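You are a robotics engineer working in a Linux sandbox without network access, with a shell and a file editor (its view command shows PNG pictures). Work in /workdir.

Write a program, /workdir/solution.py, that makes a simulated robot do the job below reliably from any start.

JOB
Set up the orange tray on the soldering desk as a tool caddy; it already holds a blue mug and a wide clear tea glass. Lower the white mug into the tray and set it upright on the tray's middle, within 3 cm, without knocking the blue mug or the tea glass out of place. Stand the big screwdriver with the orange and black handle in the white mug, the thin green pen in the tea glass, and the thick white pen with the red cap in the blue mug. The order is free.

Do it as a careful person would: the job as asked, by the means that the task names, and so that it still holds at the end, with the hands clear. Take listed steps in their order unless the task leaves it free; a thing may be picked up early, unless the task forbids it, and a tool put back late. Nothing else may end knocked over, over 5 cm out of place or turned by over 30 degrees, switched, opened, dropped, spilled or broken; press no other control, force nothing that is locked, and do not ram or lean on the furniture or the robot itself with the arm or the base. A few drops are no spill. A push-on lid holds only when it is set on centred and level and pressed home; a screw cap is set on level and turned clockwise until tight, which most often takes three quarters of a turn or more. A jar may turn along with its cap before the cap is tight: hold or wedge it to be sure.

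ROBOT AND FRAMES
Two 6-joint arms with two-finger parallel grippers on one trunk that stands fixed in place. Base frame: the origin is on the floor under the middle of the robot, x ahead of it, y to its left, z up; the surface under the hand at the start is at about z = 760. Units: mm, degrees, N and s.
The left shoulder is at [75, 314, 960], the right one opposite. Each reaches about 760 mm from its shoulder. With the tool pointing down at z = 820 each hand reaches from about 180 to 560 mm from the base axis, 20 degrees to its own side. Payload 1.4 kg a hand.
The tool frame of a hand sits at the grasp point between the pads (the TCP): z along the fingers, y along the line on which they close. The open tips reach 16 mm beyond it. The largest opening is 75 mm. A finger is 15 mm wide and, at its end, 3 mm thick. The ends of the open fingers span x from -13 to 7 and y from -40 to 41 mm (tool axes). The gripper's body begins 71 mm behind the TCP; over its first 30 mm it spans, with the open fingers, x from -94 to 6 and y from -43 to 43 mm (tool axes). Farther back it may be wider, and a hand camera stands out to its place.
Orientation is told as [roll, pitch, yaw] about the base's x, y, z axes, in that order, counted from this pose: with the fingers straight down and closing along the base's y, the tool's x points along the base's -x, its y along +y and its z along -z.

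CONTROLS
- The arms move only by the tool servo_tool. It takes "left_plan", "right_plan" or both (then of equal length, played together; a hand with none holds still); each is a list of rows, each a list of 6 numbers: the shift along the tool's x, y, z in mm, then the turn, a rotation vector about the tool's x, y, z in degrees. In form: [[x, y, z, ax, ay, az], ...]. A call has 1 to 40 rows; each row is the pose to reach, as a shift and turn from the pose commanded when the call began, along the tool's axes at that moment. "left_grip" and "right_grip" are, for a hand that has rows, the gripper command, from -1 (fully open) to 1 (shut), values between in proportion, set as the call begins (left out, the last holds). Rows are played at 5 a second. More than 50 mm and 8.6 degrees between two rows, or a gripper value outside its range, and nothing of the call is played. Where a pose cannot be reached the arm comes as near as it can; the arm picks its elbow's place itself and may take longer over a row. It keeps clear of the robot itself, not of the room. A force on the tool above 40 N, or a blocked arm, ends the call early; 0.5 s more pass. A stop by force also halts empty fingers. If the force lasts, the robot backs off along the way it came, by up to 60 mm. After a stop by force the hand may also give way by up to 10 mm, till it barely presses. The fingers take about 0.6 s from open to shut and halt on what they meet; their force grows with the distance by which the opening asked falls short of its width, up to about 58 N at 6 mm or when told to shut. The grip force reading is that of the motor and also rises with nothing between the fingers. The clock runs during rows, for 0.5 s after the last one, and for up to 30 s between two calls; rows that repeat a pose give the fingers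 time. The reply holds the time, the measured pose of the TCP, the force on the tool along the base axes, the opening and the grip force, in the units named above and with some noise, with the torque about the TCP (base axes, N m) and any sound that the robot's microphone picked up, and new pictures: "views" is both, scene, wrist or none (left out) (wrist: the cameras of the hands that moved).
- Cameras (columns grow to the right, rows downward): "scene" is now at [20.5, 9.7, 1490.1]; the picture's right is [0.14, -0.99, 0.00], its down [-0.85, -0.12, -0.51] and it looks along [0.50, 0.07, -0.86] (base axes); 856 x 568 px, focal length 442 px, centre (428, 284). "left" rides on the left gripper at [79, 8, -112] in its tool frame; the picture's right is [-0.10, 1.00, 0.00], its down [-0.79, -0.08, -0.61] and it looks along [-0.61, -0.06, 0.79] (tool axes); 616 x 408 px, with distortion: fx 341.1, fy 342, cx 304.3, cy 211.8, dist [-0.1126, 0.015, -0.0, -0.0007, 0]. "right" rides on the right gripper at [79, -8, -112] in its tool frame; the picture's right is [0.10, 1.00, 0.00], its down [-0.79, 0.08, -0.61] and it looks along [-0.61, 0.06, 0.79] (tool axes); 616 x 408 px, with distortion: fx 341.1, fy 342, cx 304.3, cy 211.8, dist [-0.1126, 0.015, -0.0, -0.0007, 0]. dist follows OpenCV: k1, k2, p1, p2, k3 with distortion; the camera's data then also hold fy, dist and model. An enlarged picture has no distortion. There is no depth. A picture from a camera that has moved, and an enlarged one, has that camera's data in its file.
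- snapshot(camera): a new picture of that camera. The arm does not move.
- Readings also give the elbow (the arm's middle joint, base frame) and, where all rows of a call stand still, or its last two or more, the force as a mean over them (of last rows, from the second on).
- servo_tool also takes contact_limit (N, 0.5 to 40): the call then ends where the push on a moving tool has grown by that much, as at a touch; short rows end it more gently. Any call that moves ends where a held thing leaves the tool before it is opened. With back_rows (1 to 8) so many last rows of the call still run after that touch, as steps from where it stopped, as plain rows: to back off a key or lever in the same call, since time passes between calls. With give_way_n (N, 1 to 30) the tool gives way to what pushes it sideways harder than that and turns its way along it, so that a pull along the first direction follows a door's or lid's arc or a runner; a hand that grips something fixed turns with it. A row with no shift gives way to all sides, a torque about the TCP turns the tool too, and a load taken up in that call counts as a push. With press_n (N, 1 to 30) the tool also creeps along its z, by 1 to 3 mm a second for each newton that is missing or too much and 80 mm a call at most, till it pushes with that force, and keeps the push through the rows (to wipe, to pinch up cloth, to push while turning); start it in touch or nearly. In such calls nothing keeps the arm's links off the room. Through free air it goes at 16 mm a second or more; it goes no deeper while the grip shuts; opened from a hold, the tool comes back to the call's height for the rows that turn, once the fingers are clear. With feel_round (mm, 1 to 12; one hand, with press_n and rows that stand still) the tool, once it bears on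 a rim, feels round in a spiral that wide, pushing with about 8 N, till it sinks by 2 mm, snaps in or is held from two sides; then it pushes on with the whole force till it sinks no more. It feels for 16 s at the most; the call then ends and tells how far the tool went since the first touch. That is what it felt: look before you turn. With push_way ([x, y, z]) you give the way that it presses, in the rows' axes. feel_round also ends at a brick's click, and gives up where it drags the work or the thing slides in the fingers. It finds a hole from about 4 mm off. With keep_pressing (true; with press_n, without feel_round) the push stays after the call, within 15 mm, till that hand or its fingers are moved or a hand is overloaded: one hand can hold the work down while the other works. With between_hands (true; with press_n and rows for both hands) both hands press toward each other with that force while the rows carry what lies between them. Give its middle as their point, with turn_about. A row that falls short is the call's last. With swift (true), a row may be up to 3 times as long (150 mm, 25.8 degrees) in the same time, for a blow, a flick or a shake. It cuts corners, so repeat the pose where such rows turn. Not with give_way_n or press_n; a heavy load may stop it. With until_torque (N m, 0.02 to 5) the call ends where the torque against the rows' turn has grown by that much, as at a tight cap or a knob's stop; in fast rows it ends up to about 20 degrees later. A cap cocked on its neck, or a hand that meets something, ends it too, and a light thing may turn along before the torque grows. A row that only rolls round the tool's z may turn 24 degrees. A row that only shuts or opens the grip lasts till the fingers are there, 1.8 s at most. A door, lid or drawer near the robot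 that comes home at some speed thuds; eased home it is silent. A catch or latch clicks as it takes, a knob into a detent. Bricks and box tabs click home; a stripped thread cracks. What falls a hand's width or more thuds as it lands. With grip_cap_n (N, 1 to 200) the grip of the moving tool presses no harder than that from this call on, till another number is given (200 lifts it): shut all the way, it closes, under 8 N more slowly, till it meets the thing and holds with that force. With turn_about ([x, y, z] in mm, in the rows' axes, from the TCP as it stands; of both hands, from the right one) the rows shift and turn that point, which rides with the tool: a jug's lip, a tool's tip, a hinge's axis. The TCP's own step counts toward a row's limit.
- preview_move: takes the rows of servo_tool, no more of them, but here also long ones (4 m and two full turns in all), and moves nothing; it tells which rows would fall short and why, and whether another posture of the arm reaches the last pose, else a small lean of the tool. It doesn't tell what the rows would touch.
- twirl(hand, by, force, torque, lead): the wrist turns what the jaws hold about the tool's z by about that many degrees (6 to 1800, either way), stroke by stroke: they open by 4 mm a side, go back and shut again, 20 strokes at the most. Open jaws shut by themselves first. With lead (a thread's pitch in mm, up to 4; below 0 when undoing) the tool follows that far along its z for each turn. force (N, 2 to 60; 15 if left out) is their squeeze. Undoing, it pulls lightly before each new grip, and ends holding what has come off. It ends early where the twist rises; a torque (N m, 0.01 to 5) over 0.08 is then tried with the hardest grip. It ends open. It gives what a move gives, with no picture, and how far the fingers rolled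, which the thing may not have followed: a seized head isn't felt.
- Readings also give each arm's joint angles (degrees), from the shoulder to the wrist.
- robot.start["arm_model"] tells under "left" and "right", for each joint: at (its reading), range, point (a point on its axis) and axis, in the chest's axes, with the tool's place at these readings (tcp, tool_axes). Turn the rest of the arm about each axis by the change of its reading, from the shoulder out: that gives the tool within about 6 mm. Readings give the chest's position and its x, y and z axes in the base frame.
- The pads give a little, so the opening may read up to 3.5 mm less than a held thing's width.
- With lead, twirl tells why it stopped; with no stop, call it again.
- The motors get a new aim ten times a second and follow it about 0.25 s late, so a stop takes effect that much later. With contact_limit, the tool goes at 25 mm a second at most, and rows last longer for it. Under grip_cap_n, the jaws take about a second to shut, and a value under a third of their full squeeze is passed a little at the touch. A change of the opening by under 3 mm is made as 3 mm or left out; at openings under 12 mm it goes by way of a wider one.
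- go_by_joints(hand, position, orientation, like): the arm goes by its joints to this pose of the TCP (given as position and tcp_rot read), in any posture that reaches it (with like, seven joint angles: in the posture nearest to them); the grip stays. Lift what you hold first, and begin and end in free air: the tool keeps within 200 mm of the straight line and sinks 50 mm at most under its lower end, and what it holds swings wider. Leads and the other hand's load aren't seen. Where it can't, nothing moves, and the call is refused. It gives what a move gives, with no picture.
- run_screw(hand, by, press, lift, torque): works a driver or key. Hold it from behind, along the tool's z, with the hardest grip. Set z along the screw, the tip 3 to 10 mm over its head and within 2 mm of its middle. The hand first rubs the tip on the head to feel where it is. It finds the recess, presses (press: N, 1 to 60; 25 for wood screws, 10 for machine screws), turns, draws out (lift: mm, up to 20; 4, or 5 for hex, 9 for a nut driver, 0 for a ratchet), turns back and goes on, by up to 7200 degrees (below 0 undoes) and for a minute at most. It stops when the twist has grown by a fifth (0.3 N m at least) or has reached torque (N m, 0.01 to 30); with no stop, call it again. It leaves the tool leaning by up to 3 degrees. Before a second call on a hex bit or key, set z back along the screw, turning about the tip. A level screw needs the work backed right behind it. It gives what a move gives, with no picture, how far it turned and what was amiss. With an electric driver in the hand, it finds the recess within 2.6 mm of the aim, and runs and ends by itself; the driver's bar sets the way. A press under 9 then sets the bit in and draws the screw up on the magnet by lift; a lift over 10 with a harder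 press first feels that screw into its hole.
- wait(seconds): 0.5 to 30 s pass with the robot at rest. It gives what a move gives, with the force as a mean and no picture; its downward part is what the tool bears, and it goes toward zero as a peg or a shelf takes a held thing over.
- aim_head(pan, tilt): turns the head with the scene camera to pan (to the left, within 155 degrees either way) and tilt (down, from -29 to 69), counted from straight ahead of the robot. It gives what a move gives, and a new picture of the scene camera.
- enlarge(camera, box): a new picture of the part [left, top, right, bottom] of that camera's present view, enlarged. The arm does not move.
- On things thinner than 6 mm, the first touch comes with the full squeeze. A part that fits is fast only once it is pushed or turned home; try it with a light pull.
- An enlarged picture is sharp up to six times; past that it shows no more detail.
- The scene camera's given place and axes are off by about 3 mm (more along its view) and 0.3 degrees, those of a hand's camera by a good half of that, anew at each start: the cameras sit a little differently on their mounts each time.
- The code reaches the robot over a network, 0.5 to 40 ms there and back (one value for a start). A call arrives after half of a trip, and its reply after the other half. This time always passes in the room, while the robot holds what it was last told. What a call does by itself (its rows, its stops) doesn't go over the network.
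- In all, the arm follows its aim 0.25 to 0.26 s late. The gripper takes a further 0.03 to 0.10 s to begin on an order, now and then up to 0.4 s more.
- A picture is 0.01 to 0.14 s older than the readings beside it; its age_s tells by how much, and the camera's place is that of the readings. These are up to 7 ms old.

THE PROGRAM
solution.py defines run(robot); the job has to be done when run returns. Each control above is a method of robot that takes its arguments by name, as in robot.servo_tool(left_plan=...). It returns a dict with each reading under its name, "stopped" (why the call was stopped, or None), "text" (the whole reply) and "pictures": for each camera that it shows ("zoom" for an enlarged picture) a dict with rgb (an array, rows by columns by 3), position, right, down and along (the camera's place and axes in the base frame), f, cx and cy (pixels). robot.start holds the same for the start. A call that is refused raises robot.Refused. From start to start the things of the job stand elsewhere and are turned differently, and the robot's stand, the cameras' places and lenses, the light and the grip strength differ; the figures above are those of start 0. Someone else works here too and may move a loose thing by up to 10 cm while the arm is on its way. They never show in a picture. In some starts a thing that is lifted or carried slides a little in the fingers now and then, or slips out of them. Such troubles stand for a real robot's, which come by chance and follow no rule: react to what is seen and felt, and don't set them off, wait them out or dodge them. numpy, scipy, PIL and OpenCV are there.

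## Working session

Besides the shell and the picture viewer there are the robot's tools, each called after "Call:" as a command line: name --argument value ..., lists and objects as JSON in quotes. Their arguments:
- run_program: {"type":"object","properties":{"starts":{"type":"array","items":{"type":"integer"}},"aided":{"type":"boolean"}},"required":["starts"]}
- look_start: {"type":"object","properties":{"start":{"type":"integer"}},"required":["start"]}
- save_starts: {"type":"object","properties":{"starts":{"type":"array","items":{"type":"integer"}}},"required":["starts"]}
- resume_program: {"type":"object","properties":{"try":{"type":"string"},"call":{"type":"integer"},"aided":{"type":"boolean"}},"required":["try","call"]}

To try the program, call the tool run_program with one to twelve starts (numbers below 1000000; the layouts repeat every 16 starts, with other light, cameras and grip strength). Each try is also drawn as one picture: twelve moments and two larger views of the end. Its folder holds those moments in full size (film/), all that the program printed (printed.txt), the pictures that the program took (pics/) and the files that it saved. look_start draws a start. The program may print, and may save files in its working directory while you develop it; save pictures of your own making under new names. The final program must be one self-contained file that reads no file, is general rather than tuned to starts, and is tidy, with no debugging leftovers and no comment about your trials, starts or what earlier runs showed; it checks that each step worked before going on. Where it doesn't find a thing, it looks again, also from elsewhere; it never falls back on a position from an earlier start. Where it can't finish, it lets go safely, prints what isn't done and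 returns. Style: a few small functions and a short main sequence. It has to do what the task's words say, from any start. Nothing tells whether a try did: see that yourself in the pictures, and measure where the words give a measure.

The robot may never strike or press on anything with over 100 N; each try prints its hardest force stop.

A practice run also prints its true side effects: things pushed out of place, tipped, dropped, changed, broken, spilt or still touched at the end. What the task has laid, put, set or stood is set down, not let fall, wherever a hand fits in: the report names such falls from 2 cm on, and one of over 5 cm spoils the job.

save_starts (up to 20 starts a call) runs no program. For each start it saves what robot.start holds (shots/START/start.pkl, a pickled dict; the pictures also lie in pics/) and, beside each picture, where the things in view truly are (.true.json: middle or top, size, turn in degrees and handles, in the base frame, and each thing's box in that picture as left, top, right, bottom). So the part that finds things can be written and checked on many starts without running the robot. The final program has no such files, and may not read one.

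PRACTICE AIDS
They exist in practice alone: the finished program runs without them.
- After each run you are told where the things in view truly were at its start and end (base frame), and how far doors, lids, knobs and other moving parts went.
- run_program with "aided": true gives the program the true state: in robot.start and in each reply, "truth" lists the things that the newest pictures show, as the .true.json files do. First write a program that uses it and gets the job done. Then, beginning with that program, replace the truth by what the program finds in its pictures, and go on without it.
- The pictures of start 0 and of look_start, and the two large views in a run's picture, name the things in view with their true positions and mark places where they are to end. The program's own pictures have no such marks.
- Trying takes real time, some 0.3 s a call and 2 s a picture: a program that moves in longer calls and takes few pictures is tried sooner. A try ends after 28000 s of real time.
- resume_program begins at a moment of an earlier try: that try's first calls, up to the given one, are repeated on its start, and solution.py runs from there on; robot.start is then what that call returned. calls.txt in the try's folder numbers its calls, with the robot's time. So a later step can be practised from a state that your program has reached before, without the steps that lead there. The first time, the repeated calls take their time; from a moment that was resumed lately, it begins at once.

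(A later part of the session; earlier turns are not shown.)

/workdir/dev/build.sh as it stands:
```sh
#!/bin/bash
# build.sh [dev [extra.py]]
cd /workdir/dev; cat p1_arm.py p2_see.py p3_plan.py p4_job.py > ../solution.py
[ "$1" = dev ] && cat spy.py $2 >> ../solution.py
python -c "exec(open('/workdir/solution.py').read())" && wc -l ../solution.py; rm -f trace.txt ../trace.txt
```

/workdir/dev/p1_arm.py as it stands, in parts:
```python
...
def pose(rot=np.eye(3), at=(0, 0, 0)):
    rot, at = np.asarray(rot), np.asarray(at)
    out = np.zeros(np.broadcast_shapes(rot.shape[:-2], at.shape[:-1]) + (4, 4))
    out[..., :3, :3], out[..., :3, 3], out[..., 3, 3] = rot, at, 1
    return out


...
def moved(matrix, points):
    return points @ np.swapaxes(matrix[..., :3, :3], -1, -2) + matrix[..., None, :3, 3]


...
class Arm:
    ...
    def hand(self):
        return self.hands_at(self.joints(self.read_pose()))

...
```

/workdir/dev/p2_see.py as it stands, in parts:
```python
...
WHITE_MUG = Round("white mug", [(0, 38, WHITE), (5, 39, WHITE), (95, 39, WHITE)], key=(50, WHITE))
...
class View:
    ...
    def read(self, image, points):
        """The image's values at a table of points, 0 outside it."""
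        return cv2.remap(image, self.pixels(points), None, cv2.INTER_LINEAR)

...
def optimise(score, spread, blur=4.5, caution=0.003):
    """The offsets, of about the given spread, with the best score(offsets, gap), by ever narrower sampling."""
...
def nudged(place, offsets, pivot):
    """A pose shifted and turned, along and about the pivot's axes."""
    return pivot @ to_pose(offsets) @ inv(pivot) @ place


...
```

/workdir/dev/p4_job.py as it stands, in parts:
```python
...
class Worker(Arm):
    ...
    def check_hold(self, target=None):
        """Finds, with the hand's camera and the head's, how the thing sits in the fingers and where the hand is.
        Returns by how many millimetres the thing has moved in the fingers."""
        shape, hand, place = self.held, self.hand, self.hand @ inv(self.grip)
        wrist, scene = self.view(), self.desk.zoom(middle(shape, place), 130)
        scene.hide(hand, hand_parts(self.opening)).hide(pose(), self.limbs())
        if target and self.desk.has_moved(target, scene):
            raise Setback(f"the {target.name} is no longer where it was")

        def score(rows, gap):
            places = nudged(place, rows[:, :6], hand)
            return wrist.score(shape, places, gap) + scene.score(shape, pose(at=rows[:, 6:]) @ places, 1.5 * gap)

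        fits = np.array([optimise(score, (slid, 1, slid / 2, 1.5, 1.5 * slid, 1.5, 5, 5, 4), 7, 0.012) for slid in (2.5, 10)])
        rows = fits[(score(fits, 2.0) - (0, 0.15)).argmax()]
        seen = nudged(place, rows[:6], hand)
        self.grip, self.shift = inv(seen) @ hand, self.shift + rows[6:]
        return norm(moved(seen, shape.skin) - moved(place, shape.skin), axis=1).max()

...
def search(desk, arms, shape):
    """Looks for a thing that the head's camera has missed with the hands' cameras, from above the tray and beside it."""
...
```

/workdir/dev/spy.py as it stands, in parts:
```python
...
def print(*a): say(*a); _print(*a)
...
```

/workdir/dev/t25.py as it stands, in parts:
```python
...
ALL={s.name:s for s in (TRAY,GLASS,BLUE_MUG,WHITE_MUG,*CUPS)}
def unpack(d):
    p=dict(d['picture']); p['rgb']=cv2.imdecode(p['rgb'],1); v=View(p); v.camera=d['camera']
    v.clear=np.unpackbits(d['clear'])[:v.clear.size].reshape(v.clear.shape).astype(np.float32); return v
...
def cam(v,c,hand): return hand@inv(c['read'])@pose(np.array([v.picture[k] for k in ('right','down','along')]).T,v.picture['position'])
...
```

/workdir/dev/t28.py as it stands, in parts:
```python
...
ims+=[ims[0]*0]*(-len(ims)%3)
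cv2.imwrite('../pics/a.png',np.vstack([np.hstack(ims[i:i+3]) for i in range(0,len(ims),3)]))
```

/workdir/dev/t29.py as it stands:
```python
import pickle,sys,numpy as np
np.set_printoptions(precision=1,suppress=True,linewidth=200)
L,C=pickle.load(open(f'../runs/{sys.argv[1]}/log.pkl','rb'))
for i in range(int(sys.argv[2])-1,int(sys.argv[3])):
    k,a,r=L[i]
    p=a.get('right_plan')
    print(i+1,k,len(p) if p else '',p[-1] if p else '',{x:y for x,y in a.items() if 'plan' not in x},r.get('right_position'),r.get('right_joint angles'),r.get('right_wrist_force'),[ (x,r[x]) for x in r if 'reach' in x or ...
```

```bash
cd /workdir; ls runs/027_start50 runs/027_start50/film | head -40; grep -n "green\|gpen" runs/027_start50/trace.txt | cut -c1-220 | tail -14; grep -n "LET GO\|lower" runs/027_start50/trace.txt | cut -c1-200 | tail -9
```

```text
runs/027_start50:
calls.txt
film
film.png
log.pkl
pics
printed.txt
sheet0.jpg
sheet1.jpg
sheet2.jpg
sheet3.jpg
sheet4.jpg
sheet5.jpg
solution.py
trace.txt

runs/027_start50/film:
00_0s.png
01_25s.png
02_44s.png
03_73s.png
04_95s.png
05_128s.png
06_159s.png
07_201s.png
08_231s.png
09_289s.png
10_323s.png
11_363s.png
1:[8 t13] survey  front 345 tra [543,99,775] -0 m0.45|gla [552,0,809] 0 m0.95|bmug [547,198,810] 0 m0.73|wmug [445,391,810] 0 m0.56|wpen [466,-292,768] -85 m0.77|gpen [471,-143,765] 53 m0.74|scr [592,-286,772] 165 m0.71
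11:[39 t82] survey  front 345 tra [543,99,775] -0 m0.44|gla [552,0,809] 0 m0.94|bmug [547,198,810] 0 m0.75|wmug [541,98,810] -32 m0.83|wpen [466,-292,768] -85 m0.77|gpen [471,-143,765] 53 m0.75|scr [592,-287,772] 165 m0.
23:[73 t163] survey  front 345 tra [543,99,775] -0 m0.44|gla [552,0,809] 0 m0.94|bmug [547,198,810] 0 m0.61|wmug [541,98,810] -32 m0.83|wpen [569,213,830] 21 m0.19|gpen [471,-143,765] 53 m0.75|scr [592,-286,772] 165 m0.7
24:[73 t163] TAKE green pen right joints [ 15.  33. 112.  16.  15. -36.] grip [12.  0. 26.] [-91.  -0.  41.]
25:[76 t176] sight green pen  shift [-11.2  -0.4   2.3] turn -0.1 m0.79 dz -9.6
26:[78 t178] sight green pen  shift [-10.9   0.4   2.3] turn -0.1 m0.73 dz -8.0
28:[82 t187] sight green pen  shift [-11.3   1.4   2.7] turn 0.9 m0.37 dz -3.4
30:[86 t192] hold green pen 3 in hand [-0.   0.1  0.4  0.4  1.1  0.8] shift [-12.3   2.6   2.2] 0.41/1.0 0.79/0.6 w 8.1 err 
31:[89 t202] hold green pen 3 in hand [ 0.4  0.6  0.5 -0.8 -0.3 -1.1] shift [-11.7  -0.3   0.1] 0.15/1.0 0.79/0.7 w 8.1 err 
34:[102 t231] survey  front 345 tra [543,99,775] -0 m0.44|wpen [569,213,830] 25 m0.19|gla [552,0,809] 0 m0.79|bmug [547,198,810] 0 m0.61|wmug [541,98,810] -32 m0.82|gpen [560,30,835] -33 m0.54|scr [592,-286,772] 165 m0.7
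45:[130 t290] survey  front 345 tra [543,99,775] -0 m0.44|wpen [570,213,830] 27 m0.19|gpen [560,30,835] -32 m0.53|gla [552,0,809] 0 m0.79|bmug [547,198,810] 0 m0.61|wmug [541,98,810] -32 m0.82|scr [443,-314,772] 84 m0.61
56:[160 t362] survey  front 345 tra [543,99,775] 0 m0.44|wpen [569,213,830] 24 m0.23|gpen [560,30,835] -31 m0.54|gla [552,0,809] 0 m0.79|bmug [547,198,810] 0 m0.61|wmug [539,98,810] -32 m0.75|scr [574,132,892] 38 m0.72
27:[81 t186] lower -> 0 off [0.9 0.6] rot [-0.2 -0.5 -0.6] z 820 [783, 773, 773] F [1.7, 6.2, 5.8]
32:[94 t216] lower -> 5 off [0.5 0.1] rot [ 0.1  2.4 -0.8] z 1007 [954, 902, 892, 891] F [0.9, 2.6, 3.5, 4.8]
33:[94 t216] LET GO joints [ 14.  61.  65.  32.  60. 115.] [552.  -7. 890.] tilt 63
38:[110 t255] lower -> 4 off [-0.8 -0.3] rot [ 0.2 -0.1 -0. ] z 816 [785, 775, 775] F [1.8, 4.6, 4.8]
43:[122 t278] lower -> -1 off [0.8 0. ] rot [-0.  -0.   0.3] z 823 [793, 776, 776] F [2.0, 2.6, 5.1]
44:[122 t278] LET GO joints [  2.  38. 101.  43. -16.  99.] [ 444. -290.  777.] tilt 16
49:[138 t317] lower -> 3 off [-0.3  0.2] rot [ 0.1  0.4 -0.3] z 818 [784, 776, 776] F [1.6, 4.9, 4.2]
54:[152 t347] lower -> 8 off [2.9 1.9] rot [-0.2 -3.9 -0.8] z 1022 [979, 938, 921, 920] F [-0.1, 1.5, 1.6, 3.0]
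55:[152 t347] LET GO joints [ 36.  43.  86. -23.  15.  -2.] [553. 109. 930.] tilt 73
```

View /workdir/runs/027_start50/film.png

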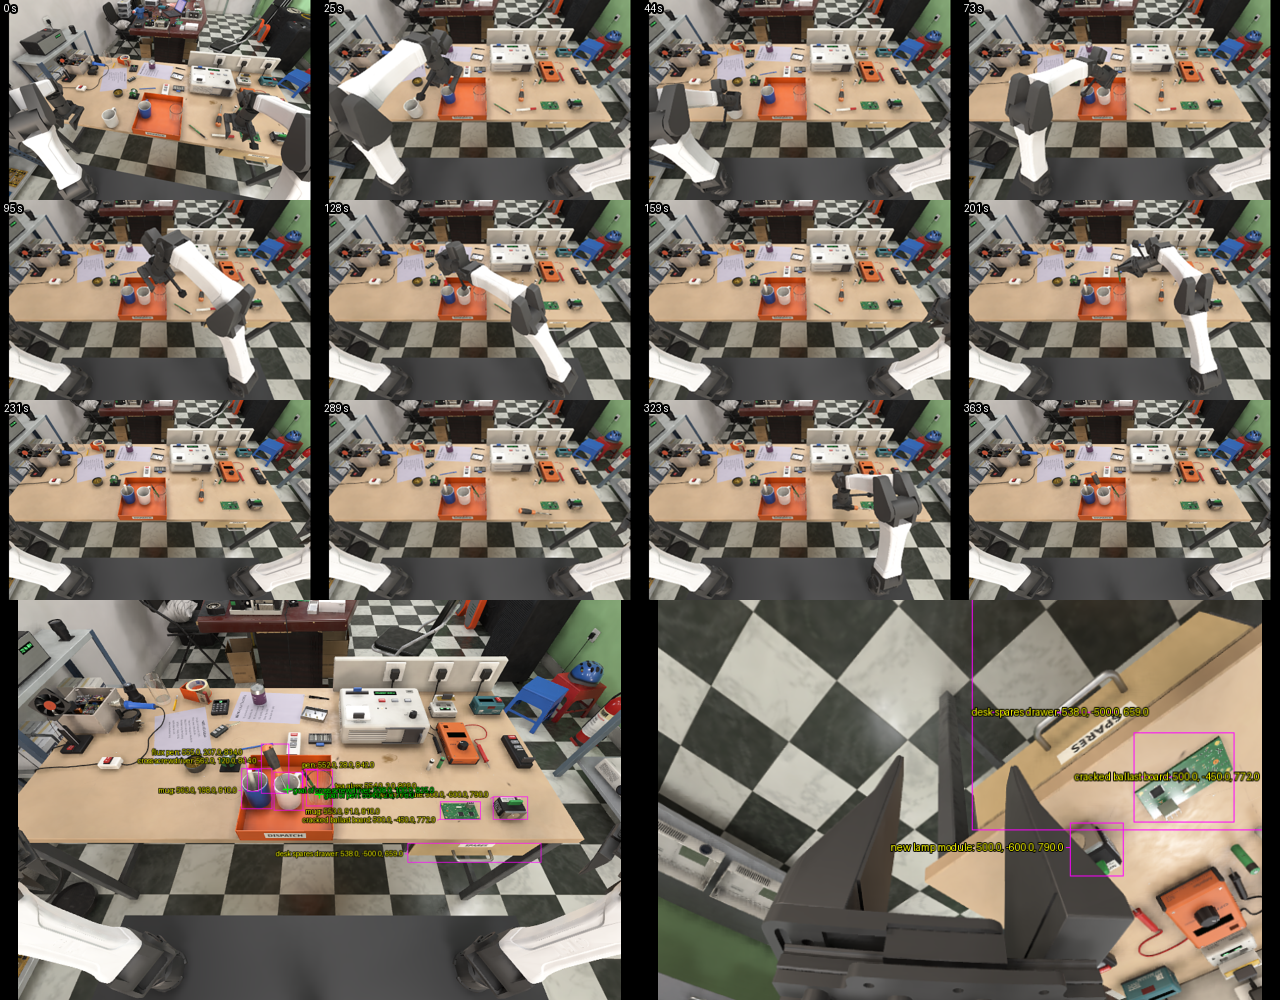

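```bash
cd /workdir/dev; cat > t31.py <<'E'
# last tray zoom of each run, cropped -> pics/a.png
import sys,glob,cv2,numpy as np
ims=[]
for r in sys.argv[1:]:
    f=sorted(glob.glob(f'../runs/{r}/pics/*zoom*.png'),key=lambda s:int(s.split('/')[-1].split('_')[0]))[-3]
    im=cv2.imread(f); h,w=im.shape[:2]; im=cv2.resize(im[:h*3//4,w//5:w*4//5],(440,366),interpolation=cv2.INTER_AREA); cv2.putText(im,r,(4,18),0,.6,(0,0,0),2); ims.append(im)
ims+=[ims[0]*0]*(-len(ims)%3 if len(ims)>3 else 0)
cv2.imwrite('../pics/a.png',np.vstack([np.hstack(ims[i:i+3]) for i in range(0,len(ims),3)]))
E
python t31.py 027_start50 023_start43 027_start51
```

```text
(no output)
```

View /workdir/pics/a.png

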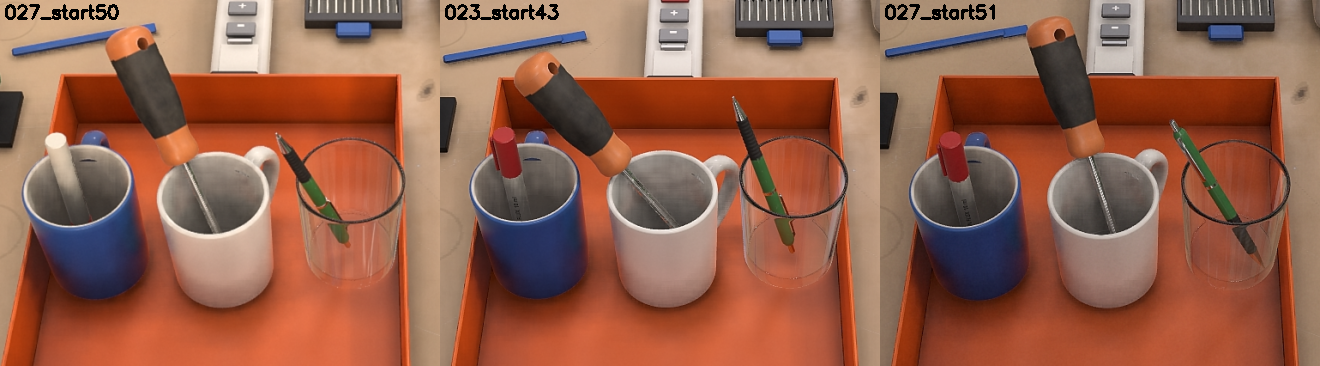

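```bash
cd /workdir/dev; python stats.py ../runs/027_start* 2>&1 | cut -c1-250 | tail -30 || true; head -30 stats.py
```

```text
import re,glob,sys,numpy as np
np.set_printoptions(precision=2,suppress=True,linewidth=200)
for f in sorted(sum((glob.glob(f'/workdir/runs/{a}_start*/trace.txt') for a in sys.argv[1:]),[])):
    T=open(f).read().splitlines(); out=[]
    for i,l in enumerate(T):
        n=l.split()[0][1:]
        if 'calibrate' in l:
            m=[float(x) for x in re.findall(r"'(-?[\d.]+)'",l)]
            if np.mean(m)<.38: out.append(f'{n}:cal{m}')
        if ' sight ' in l and 'FAILED' not in l:
            m=float(re.search(r' m(-?[\d.]+)',l)[1])
            if m<.33: out.append(f'{n}:sight {l.split()[4]} m{m}')
        if ' hold ' in l and 'FAILED' not in l:
            d=int(re.search(r'(\d+) in hand',l)[1]); ms=re.findall(r'(-?[\d.]+)/([\d.]+)',l)
            if d>10 or float(ms[1][0])<.45: out.append(f'{n}:hold {l.split()[3]} d{d} {ms[0][0]},{ms[1][0]}/{ms[1][1]}')
        if 'lower ->' in l and 'FAILED' not in l:
            a=int(l.split()[4]); off=[float(x) for x in re.search(r'off \[(.*?)\]',l)[1].split()]
            if abs(a)>9 or np.hypot(*off)>7: out.append(f'{n}:lower {a} {off}')
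        if 'settle' in l: out.append(f'{n}:'+l.split('] ',1)[1][:40])
        if 'Setback' in l: out.append(f'{n}:SET '+l.split('Setback: ')[1][:45])
        if 'SHORT' in l or 'SOUND' in l or 'search' in l: out.append(f'{n}:'+l.split('] ',1)[1][:50])
    print(f.split('/')[3], T[-2].split('] ')[1][:40].replace('Not in place: nothing','ok'), '|', '; '.join(out))
```

```bash
cd /workdir/dev; python stats.py 027 024 | cut -c1-300; grep -h "cpu" ../runs/027_start*/trace.txt
```

```text
024_start32 ok | 78:SET the green pen is no longer where it was; 98:hold green d5 0.69,0.00/0.0
024_start34 ok | 15:SET the white mug is no longer where it was; 33:hold white d16 0.61,0.65/0.8
024_start35 ok | 114:hold screwdriver d14 0.51,0.83/0.6
024_start36 ok | 15:SET the white mug is no longer where it was
024_start37 ok | 31:lower 10 [1.9, -0.1]; 53:hold white d4 0.86,0.00/0.0
024_start38 ok | 
024_start39 ok | 
024_start40 ok | 16:sight mug m0.3; 120:lower 11 [1.3, 0.3]
027_start41 ok | 23:hold white d19 0.40,0.55/0.7; 30:lower 23 [2.2, 0.3]; 38:lower 21 [2.2, -0.8]
027_start42 ok | 15:SET the white mug is no longer where it was
027_start44 ok | 95:lower 13 [0.5, 2.6]; 123:lower 12 [2.7, 2.7]
027_start45 ok | 16:SET the white mug is no longer where it was
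027_start46 ok | 94:lower 12 [0.3, 1.0]
027_start47 ok | 31:lower 10 [1.4, -0.5]; 77:SET the green pen is no longer where it was
027_start50 ok | 115:hold screwdriver d5 0.34,0.36/0.1; 146:hold screwdriver d3 0.36,-0.07/0.4
027_start51 ok | 
[134 t313] cpu 50 MB 276
[141 t327] cpu 52 MB 275
[131 t306] cpu 47 MB 271
[140 t324] cpu 53 MB 276
[129 t296] cpu 48 MB 273
[139 t325] cpu 55 MB 270
[160 t362] cpu 56 MB 277
[128 t303] cpu 48 MB 271
```

```bash
cd /workdir/dev; sed -n 1,16p ../runs/027_start41/trace.txt | cut -c1-250; sed -i 's/right/left/g' t29.py; python t29.py 027_start41 19 41 | cut -c1-260; sed -i 's/left/right/g' t29.py
```

```text
[8 t13] survey  front 340 tra [492,47,775] -0 m0.45|gla [501,-52,809] 0 m0.98|bmug [496,146,810] 0 m0.68|wmug [490,295,810] 0 m0.53|wpen [386,-243,768] -89 m0.81|gpen [432,-197,765] 88 m0.79|scr [543,-329,772] -86 m0.66
[10 t27] calibrate left [-2.9  0.1 -2.3] [-12.9   3.2   2.1] err [-3.3 -4.2  4.7] ['0.38', '0.49', '0.50']
[10 t27] TAKE white mug left joints [ -5.  28. 109.  19.  -4.  10.] grip [-14. -34.  60.] [ 41. -11. -91.]
[13 t33] sight white mug  shift [-14.1  -0.6   2.1] turn 0.0 m0.50 dz -0.6
[16 t37] sight white mug  shift [-12.9   0.9   2.1] turn 0.0 m0.60 dz 0.1
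[20 t45] shut -> 9.2
[23 t50] hold white mug 19 in hand [ 7.5 -0.6 13.  -0.3  3.3  0.5] shift [-22.8  -7.2  -7.4] 0.40/0.7 0.55/0.7 w 5.3 err 
[26 t54] hold white mug 4 in hand [ 1.4  0.4  1.2  1.   0.6 -0.3] shift [-20.6  -0.8  -2.4] 0.28/0.7 0.72/0.6 w 5.3 err 
[30 t67] lower -> 23 off [2.2 0.3] rot [-0.1 -0.4  0.3] z 954 [901, 861, 861] F [-0.1, 2.1, 2.5]
[34 t73] hold white mug 2 in hand [ 0.2 -0.3  1.1  0.  -0.4  0.5] shift [-21.2  -1.4  -3.4] 0.27/0.7 0.66/0.7 w 5.3 err 
[38 t85] lower -> 21 off [ 2.2 -0.8] rot [-0.5 -0.9 -0.2] z 954 [902, 861, 861] F [-0.5, 1.4, 3.6]
[38 t85] LET GO joints [-33.  34.  90.  28. -10.  19.] [456.  29. 861.] tilt 29
[45 t98] survey  front 340 tra [492,47,775] -0 m0.45|gla [501,-52,809] 0 m0.98|bmug [496,146,810] 0 m0.73|wmug [500,46,810] -40 m0.89|wpen [386,-242,768] -89 m0.81|gpen [432,-197,765] 88 m0.79|scr [543,-329,772] -86 m0.67
[47 t110] calibrate right [-0.4 -1.7  3.2] [-5.2 -0.1 -0.2] err [-2.3 -1.1  0.2] ['0.43', '0.76', '0.59']
[47 t110] TAKE white pen right joints [-19.  42. 110.  40.  28.  66.] grip [  9.  -0. 117.] [-87.   0. -50.]
[50 t121] sight white pen  shift [-1.3 -2.1 -0.2] turn -0.2 m0.79 dz -2.3
19 servo_tool 6 [23.667, -0.086, 56.195, 0.065, -0.009, 0.176] {'contact_limit': 12} [474.5, 263.2, 817.5] [4.5, 30.1, 0.0, 105.1, 23.2, 85.6, -11.7] [-0.2, -0.4, 1.9] []
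20 servo_tool 7 [0.0, 0.0, 0.0, -0.0, 0.0, -0.0] {'left_grip': 1.0} [475.2, 262.8, 817.0] [4.5, 30.2, 0.0, 105.1, 23.0, 85.3, -12.0] [-0.6, 0.5, 2.6] []
21 servo_tool 18 [-55.414, 1.844, -120.959, -0.623, -2.925, 0.241] {} [471.9, 261.6, 924.1] [4.4, 22.5, 0.0, 90.3, 46.8, 84.6, -11.9] [1.4, 0.3, -5.4] []
22 servo_tool 1 [-0.0, -0.0, 0.0, -0.0, 0.0, -0.0] {'views': 'wrist'} [471.9, 261.5, 924.0] [4.4, 22.5, 0.0, 90.3, 46.8, 84.6, -11.9] [1.5, -0.2, -4.5] []
23 enlarge   {'camera': 'scene', 'box': [155, 189, 363, 328]} None None None []
24 servo_tool 12 [-65.058, -222.081, -17.676, 15.561, -3.938, 36.389] {} [456.8, 39.4, 975.2] [32.2, 33.9, 0.0, 62.3, 60.7, 81.0, -22.7] [-10.3, 6.0, -7.4] []
25 servo_tool 1 [0.0, 0.0, 0.0, -0.0, 0.0, -0.0] {'views': 'wrist'} [456.9, 39.5, 975.4] [32.2, 33.9, 0.0, 62.3, 60.7, 81.0, -22.7] [-5.4, 3.3, -4.6] []
26 enlarge   {'camera': 'scene', 'box': [280, 166, 513, 322]} None None None []
27 servo_tool 3 [5.337, 4.949, 27.511, 0.882, -1.524, -0.061] {} [463.6, 34.7, 953.7] [31.7, 34.2, 0.0, 67.0, 54.4, 79.3, -23.1] [-0.3, -0.4, -2.1] []
28 servo_tool 17 [0.911, 2.569, -0.441, 0.014, -0.008, -0.008] {'press_n': 2, 'push_way': [0.458043423269931, 0.025536350159717135, 0.8885629506229045]} [468.6, 38.3, 901.0] [31.0, 35.6, 0.0, 76.7, 43.5, 79.2, -23.7] [0.2, -0.8, -0.1] []
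29 servo_tool 16 [0.65, -3.58, -0.345, -0.015, 0.009, 0.008] {'press_n': 2, 'push_way': [0.45816517830440906, 0.025813953178006725, 0.8884921548390912]} [468.3, 37.8, 860.9] [31.0, 37.6, 0.0, 82.8, 35.3, 79.2, -23.6] [1.5, -2.3, 2.1] []
30 servo_tool 9 [0.865, -3.059, -0.45, -0.012, 0.007, 0.006] {'press_n': 2, 'push_way': [0.4580359922346044, 0.025522445117245655, 0.8885671806976092]} [467.4, 37.2, 860.8] [31.2, 37.3, 0.0, 83.4, 34.7, 79.2, -23.6] [3.5, -2.0, 2.5] []
31 servo_tool 14 [-53.288, -0.678, -94.542, -1.178, -2.673, 0.683] {} [462.5, 35.9, 944.7] [31.6, 32.5, 0.0, 72.0, 50.0, 79.2, -23.4] [5.0, -2.3, -3.7] []
32 servo_tool 4 [-10.785, -5.257, -21.615, 0.227, 1.204, -0.627] {} [457.3, 33.3, 983.7] [32.3, 32.0, 0.0, 64.1, 58.0, 79.7, -22.5] [-10.7, 6.1, -8.1] []
33 servo_tool 1 [0.0, 0.0, 0.0, -0.0, -0.0, -0.0] {'views': 'wrist'} [456.9, 32.8, 983.3] [32.4, 32.1, 0.0, 63.9, 58.2, 79.7, -22.5] [-3.6, 2.8, -4.7] []
34 enlarge   {'camera': 'scene', 'box': [283, 163, 518, 319]} None None None []
35 servo_tool 3 [14.862, 9.726, 29.439, 0.532, 1.732, -0.998] {} [464.4, 35.2, 954.0] [31.6, 34.4, 0.0, 66.5, 54.7, 79.6, -22.3] [-0.4, -1.0, -0.8] []
36 servo_tool 17 [1.388, 2.774, -0.682, 0.016, -0.009, -0.009] {'press_n': 2, 'push_way': [0.4158158640858683, 0.008873673574965017, 0.9094055339021246]} [470.0, 36.6, 902.4] [31.1, 36.0, 0.0, 75.9, 43.8, 79.6, -22.5] [0.3, -0.2, -0.5] []
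37 servo_tool 16 [3.152, -2.628, -1.58, -0.005, 0.003, 0.003] {'press_n': 2, 'push_way': [0.4159574516735236, 0.00919403867968812, 0.9093375985023524]} [468.6, 36.9, 861.2] [31.2, 37.7, 0.0, 82.7, 35.2, 79.6, -22.5] [-0.4, -1.3, 1.4] []
38 servo_tool 9 [2.22, -1.639, -1.117, -0.002, 0.001, 0.001] {'press_n': 2, 'push_way': [0.4159165466978051, 0.009101374306857962, 0.9093572406753574]} [468.1, 37.2, 861.2] [31.2, 37.3, 0.0, 83.5, 34.5, 79.6, -22.5] [2.8, -2.0, 3.6] []
39 servo_tool 3 [-3.327, -0.072, -7.275, 0.0, -0.0, 0.0] {'left_grip': 0.4853333333333333} [471.2, 35.4, 862.6] [31.2, 37.2, 0.0, 83.4, 33.7, 79.6, -22.8] [0.7, 0.4, -1.3] []
40 servo_tool 14 [-48.509, 0.753, -97.096, -1.141, -2.72, 0.549] {} [470.4, 35.7, 968.8] [31.2, 30.8, 0.0, 70.3, 50.0, 79.7, -22.8] [-2.4, 1.6, -3.5] []
41 servo_tool 32 [499.091, 65.968, -281.156, -22.999, 25.306, -102.453] {} [209.7, 549.4, 959.3] [-58.1, 16.1, 0.0, 91.3, 75.2, 88.7, -10.9] [2.7, 2.4, 1.1] []
```

View /workdir/runs/027_start41/sheet0.jpg

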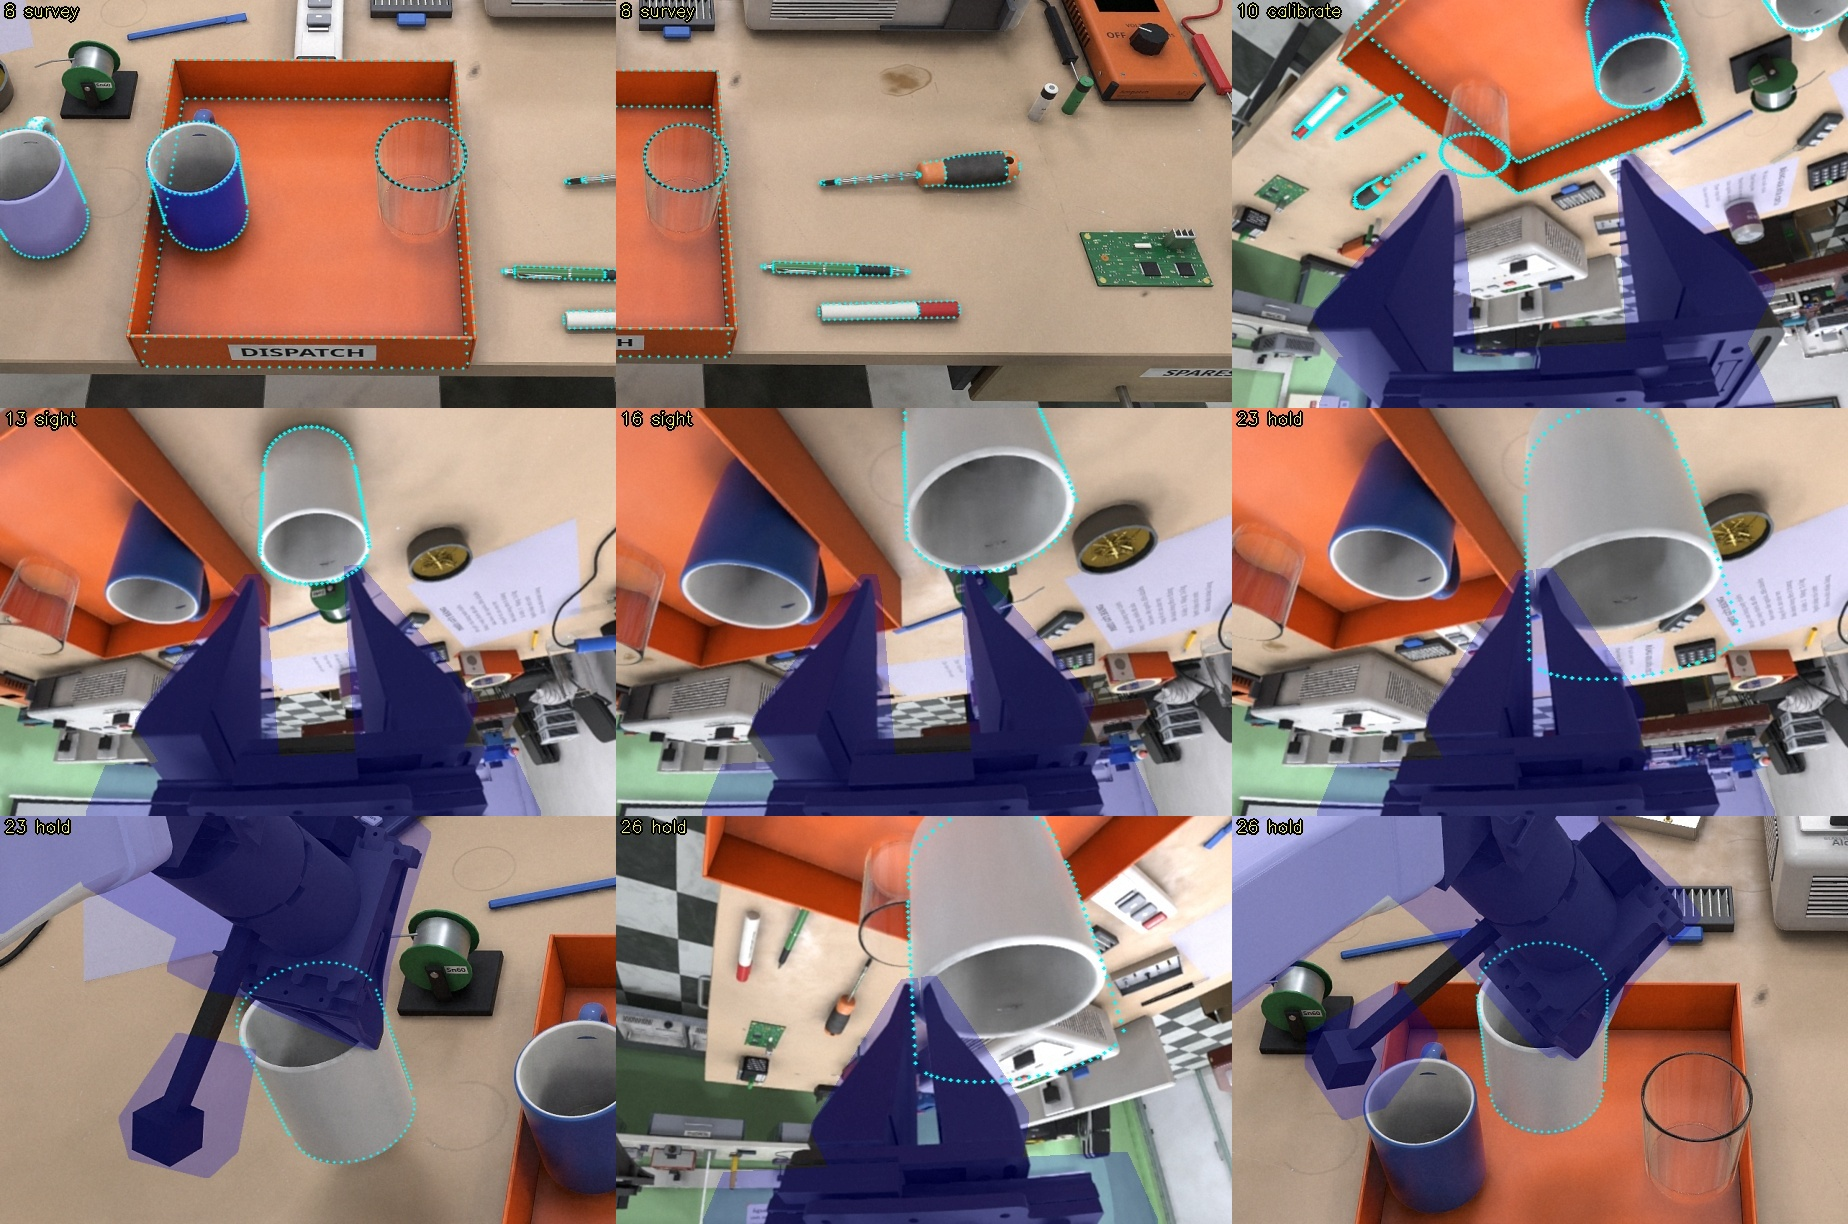

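```bash
cd /workdir/dev
cat > t32.py <<'E'
import sys,re,glob
exec(open('t25.py').read().split("if __name__")[0])
def fit(c,V,spreads,pen):
    shape=ALL[c['shape']]; hand=c['hand0']; place=hand@inv(c['grip0']); wrist,scene=V
    def score(rows,gap):
        places=nudged(place,rows[:,:6],hand)
        return wrist.score(shape,places,gap)+scene.score(shape,pose(at=rows[:,6:])@places,1.5*gap)
    fits=np.array([optimise(score,s,7,0.012) for s in spreads]); sc=score(fits,2.0)
    d=[norm(moved(nudged(place,r[:6],hand),shape.skin)-moved(place,shape.skin),axis=1).max() for r in fits]
    return fits,sc,np.array(d),(sc-pen).argmax()
S=lambda x,z,r:(x,1,z,1.5,r,1.5,5,5,4)
for f in sorted(glob.glob('../runs/0%s_start*/log.pkl'%sys.argv[1])):
    L,C=pickle.load(open(f,'rb'))
    for c in C:
        if c['kind']=='hold' and c['shape']=='white mug':
            V=[unpack(v) for v in c['views']]; V[0].camera=cam(V[0],c,c['hand0'])
            shut=[l[2][c['side']+'_width'] for l in L[:c['n']] if l[1].get(c['side']+'_grip')==1][-1]
            fits,sc,d,k=fit(c,V,[S(2.5,1.25,3.75),S(10,5,15),S(10,15,10)],np.array((0,.15,.15)))
            if k or abs(shut-c['opening'])>.7 or d[2]>15: print(f.split('/')[2],c['n'],'w',shut,c['opening'],'sc',(sc*100).round(),'d',d.round(),'pick',k,fits[k][:6],flush=True)
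E
export OPENBLAS_NUM_THREADS=1; python t32.py '2[0-4]' > /tmp/a.txt & python t32.py '2[5-7]' > /tmp/b.txt; wait; cat /tmp/a.txt /tmp/b.txt
```

```text
021_start18 25 w 10.0 8.4 sc [92. 92. 92.] d [5. 6. 6.] pick 0 [-1.1  0.3  0.7  0.  -2.8  0.5]
023_start43 28 w 13.3 9.4 sc [81. 83. 82.] d [14. 17. 15.] pick 0 [-1.2  0.4 -0.4 -0.7 -8.4  0.6]
024_start32 22 w 9.7 8.6 sc [116. 118. 119.] d [2. 4. 4.] pick 0 [ 0.   0.7  1.5  0.1 -0.3 -0.7]
024_start32 25 w 9.7 8.6 sc [126. 127. 126.] d [1. 2. 2.] pick 0 [ 0.4  0.1  0.8  0.3  0.2 -0.4]
024_start34 33 w 9.9 6.2 sc [101. 130. 131.] d [ 6. 16. 16.] pick 2 [ 8.1 -0.7 12.2  2.1  2.  -0.8]
024_start34 36 w 9.9 6.2 sc [106. 107. 107.] d [3. 5. 5.] pick 0 [ 1.2 -0.5  1.4 -0.2 -1.6 -0.2]
025_start4 25 w 8.7 7.5 sc [119. 121. 122.] d [4. 4. 4.] pick 0 [0.2 0.4 1.6 0.7 1.2 0.4]
025_start8 24 w 9.0 8.1 sc [114. 113. 113.] d [5. 6. 6.] pick 0 [ 1.5 -0.3  0.1  1.6  2.7 -0. ]
026_start11 32 w 12.9 12.8 sc [82. 82. 82.] d [11. 15. 15.] pick 0 [ 4.  -2.7  0.8  2.5  2.8 -2.1]
027_start41 23 w 9.2 5.3 sc [ 66. 101. 121.] d [ 7. 20. 43.] pick 2 [18.3  0.2 37.8 -0.4  0.8 -0. ]
027_start41 26 w 9.2 5.3 sc [104. 110. 119.] d [ 4.  6. 28.] pick 0 [ 1.4  0.2  1.4  1.1  0.8 -0.4]
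027_start41 34 w 9.2 5.3 sc [105. 113. 117.] d [ 2.  9. 26.] pick 0 [ 0.4  0.   0.8 -0.3 -0.5  0.4]
027_start44 22 w 9.0 7.9 sc [127. 128. 128.] d [7. 9. 9.] pick 0 [ 1.2  0.2  2.6 -0.3  3.1  0.6]
027_start44 25 w 9.0 7.0 sc [80. 82. 82.] d [4. 5. 5.] pick 0 [-0.1  0.3  1.2  0.1  2.3  0.3]
027_start47 22 w 9.8 8.6 sc [ 93. 103. 103.] d [3. 6. 6.] pick 0 [-0.6  0.   0.  -1.4  0.1  0.8]
027_start47 25 w 9.8 7.8 sc [100. 106. 107.] d [3. 9. 9.] pick 0 [ 0.7  0.   0.3 -0.8  1.9  0.4]
```

```bash
cd /workdir/dev; python - <<'E'
def sub(f,a,b):
    s=open(f).read(); assert s.count(a)==1,(f,a,s.count(a)); open(f,'w').write(s.replace(a,b))
sub('p4_job.py','''        fits = np.array([optimise(score, (slid, 1, slid / 2, 1.5, 1.5 * slid, 1.5, 5, 5, 4), 7, 0.012) for slid in (2.5, 10)])
''','''        firm, slid = (2.5, 1, 1.25, 1.5, 3.75, 1.5), (10, 1, 15 if shape is WHITE_MUG else 5, 1.5, 15, 1.5)
        fits = np.array([optimise(score, (*doubt, 5, 5, 4), 7, 0.012) for doubt in (firm, slid)])
''')
sub('t32.py',"[S(2.5,1.25,3.75),S(10,5,15),S(10,15,10)],np.array((0,.15,.15)))","[S(2.5,1.25,3.75),S(10,15,15)],np.array((0,.15)))")
sub('t32.py',"if k or abs(shut-c['opening'])>.7 or d[2]>15:","if k or d[1]>15:")
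E
export OPENBLAS_NUM_THREADS=1; python t32.py '2[0-4]' > /tmp/a.txt & python t32.py '2[5-7]' > /tmp/b.txt; wait; cat /tmp/a.txt /tmp/b.txt
python - <<'E'
import glob,re
# sticks: change of opening between shutting and each hold, against the movement that the fit found
for f in sorted(glob.glob('/workdir/runs/02[0-7]_start*/trace.txt')):
    w=None
    for l in open(f):
        if 'shut ->' in l: w=float(l.split()[-1])
        if ' hold ' in l and 'mug' not in l and 'FAILED' not in l:
            o=float(re.search(r' w ([\d.]+)',l)[1]); d=int(re.search(r'(\d+) in hand',l)[1])
            if abs(o-w)>2 or d>13: print(f.split('/')[3],l.split()[0],l.split()[3],w,o,'d',d,re.search(r'in hand (\[.*?\])',l)[1],re.findall(r'-?[\d.]+/[\d.]+',l))
E
```

```text
022_start26 25 w 10.8 10.8 sc [ 96. 107.] d [ 1. 22.] pick 0 [ 0.3 -0.1  0.3 -0.1 -0.5  0.2]
023_start43 28 w 13.3 9.4 sc [81. 83.] d [14. 16.] pick 0 [-1.2  0.4 -0.4 -0.7 -8.4  0.6]
024_start34 33 w 9.9 6.2 sc [101. 131.] d [ 6. 16.] pick 1 [ 8.1 -0.8 12.2  2.   1.9 -0.7]
027_start41 23 w 9.2 5.3 sc [ 66. 121.] d [ 7. 43.] pick 1 [18.3  0.2 37.8 -0.5  0.7  0. ]
027_start41 26 w 9.2 5.3 sc [104. 119.] d [ 4. 28.] pick 0 [ 1.4  0.2  1.4  1.1  0.8 -0.4]
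027_start41 34 w 9.2 5.3 sc [105. 117.] d [ 2. 27.] pick 0 [ 0.4  0.   0.8 -0.3 -0.5  0.4]
022_start24 [129 screwdriver 33.9 33.9 d 17 [-3.   0.   0.1  2.8  3.6  4.7] ['0.20/0.9', '0.85/0.5']
024_start35 [114 screwdriver 34.3 34.2 d 14 [ 2.5  0.4 -0.7 -0.5  0.1  4.7] ['0.51/0.7', '0.83/0.6']
026_start14 [317 screwdriver 33.7 33.7 d 32 [  2.2  -0.   -0.1   1.  -10.3   2.2] ['-0.01/1.0', '0.56/0.4']
026_start4 [198 screwdriver 32.8 30.7 d 26 [-6.2 -0.1 18.3 -0.  -2.3  0.1] ['0.67/0.8', '0.90/0.7']
026_start4 [297 screwdriver 32.8 32.8 d 16 [-3.   0.6 -0.9  0.4  5.   1.2] ['0.41/0.8', '0.85/0.4']
027_start44 [91 green 10.8 8.6 d 6 [ 1.3 -0.7  0.6  0.5  2.   0.2] ['0.27/0.9', '0.73/0.8']
```

```bash
cd /workdir/dev; ./build.sh; mkdir -p old5; cp p?_*.py old5/
python - <<'E'
import ast,re,collections
s=open('/workdir/solution.py').read(); t=ast.parse(s)
words=collections.Counter(re.findall(r'[A-Za-z_]\w*',s))
names={n.name for n in ast.walk(t) if isinstance(n,(ast.FunctionDef,ast.ClassDef))}|{n.id for n in ast.walk(t) if isinstance(n,ast.Name) and isinstance(n.ctx,ast.Store)}|{n.attr for n in ast.walk(t) if isinstance(n,ast.Attribute) and isinstance(n.ctx,ast.Store)}
print('used once:',[n for n in names if words[n]<2])
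print('longest line',max(map(len,s.splitlines())),'longest functions',sorted(((n.end_lineno-n.lineno+1,n.name) for n in ast.walk(t) if isinstance(n,ast.FunctionDef)),reverse=True)[:5])
E
grep -n "open(\|pickle\|truth\|print(\|start [0-9]\|trial\|TODO\|debug" ../solution.py; grep -n "#" ../solution.py | cut -c1-170; sed -n '/^def choose_grip/,/^# ---/p' ../solution.py
```

```text
973 ../solution.py
used once: ['run']
longest line 137 longest functions [(20, 'take'), (20, 'colour_maps'), (19, 'put'), (19, 'check_hold'), (17, 'bring')]
954:        print("Setback:", setback)
973:    print("Not in place:", ", ".join(shape.name for shape in things if not desk.is_done(shape)) or "nothing")
16:# ---------------------------------------------------------------- geometry
71:# ---------------------------------------------------------------- the arms
214:# ---------------------------------------------------------------- what the things look like
228:        marks = []  # z, angle round the axis, way along it, whether it is a seam between two colours, colour
230:        share = np.cumsum(self.radius(along) ** 0.6)  # thick parts show best, and get the most marks
294:# key: a place on the axis and its colour; rest: the heights of the axis' two ends when lying;
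295:# grips: (place on the axis, whether the end at z = 0 goes down); least: the score that shows it to stand in its cup
306:# ---------------------------------------------------------------- pictures
318:    red = np.where(logs[..., 0] > 5.55, np.maximum(red, -blue), red)  # overexposure clips the red first
529:# ---------------------------------------------------------------- planning
672:# ---------------------------------------------------------------- the job
def choose_grip(arm, desk, shape, grips, costs, goals):
    """The merit of the best grip that suits both where the thing is and where it goes, and that grip.
    Grips like those that have failed more than once are shunned."""
    room, hands = desk.room(shape), desk.places[shape] @ grips
    failures = sum(norm(to_row(inv(grip) @ grips), axis=1) < 35 for each, grip in desk.failed_grips if each is shape)
    costs = costs + 12 * np.maximum(failures - 1, 0)
    clearance = np.min([room.round_hand(hands, spread_for(shape) - closed) for closed in (0, 25)], axis=0)
    merits = worth(4 * arm.margin(raised(hands, 15))) + worth(clearance, least=4) - costs
    best = (-100, None)
    for i in np.argsort(-merits):
        if merits[i] > best[0]:
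            merit = merits[i] + goals.rate(arm, room, grips[i], best[0] - merits[i]).max()
            best = max(best, (merit, grips[i]), key=lambda each: each[0])
    return best


def plan_mug(arm, desk):
    """The grip on the white mug and its goals."""
    goals = goals_in_tray(desk.room(WHITE_MUG), desk.places[TRAY])
    return choose_grip(arm, desk, WHITE_MUG, *rim_grips(desk.places[WHITE_MUG]), goals)[1], goals


def plan_stick(arm, desk, stick):
    """The grip on a stick and its goals: in its cup or, where it lies too awkwardly for that, first elsewhere on the desk."""
    plans = []
    for z, tip_down in stick.grips:
        goals = goals_in_cup(arm, stick, desk.places[CUPS[stick]], tip_down)
        grips, costs = stick_grips(stick, z)
        plans.append((*choose_grip(arm, desk, stick, grips, costs + (0 if tip_down else 4), goals), goals))
    merit, grip, goals = max(plans, key=lambda plan: plan[0])
    if grip is None or merit < -35 and stick not in desk.laid_anew:
        free = goals_on_desk(arm, desk.room(stick), stick, desk.front)
        _, handy = choose_grip(arm, desk, stick, *stick_grips(stick, stick.key[0], *np.arange(20, stick.length - 12, 15)), free)
        if handy is not None:
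            return handy, free
    return grip, goals


# ---------------------------------------------------------------- the job
```

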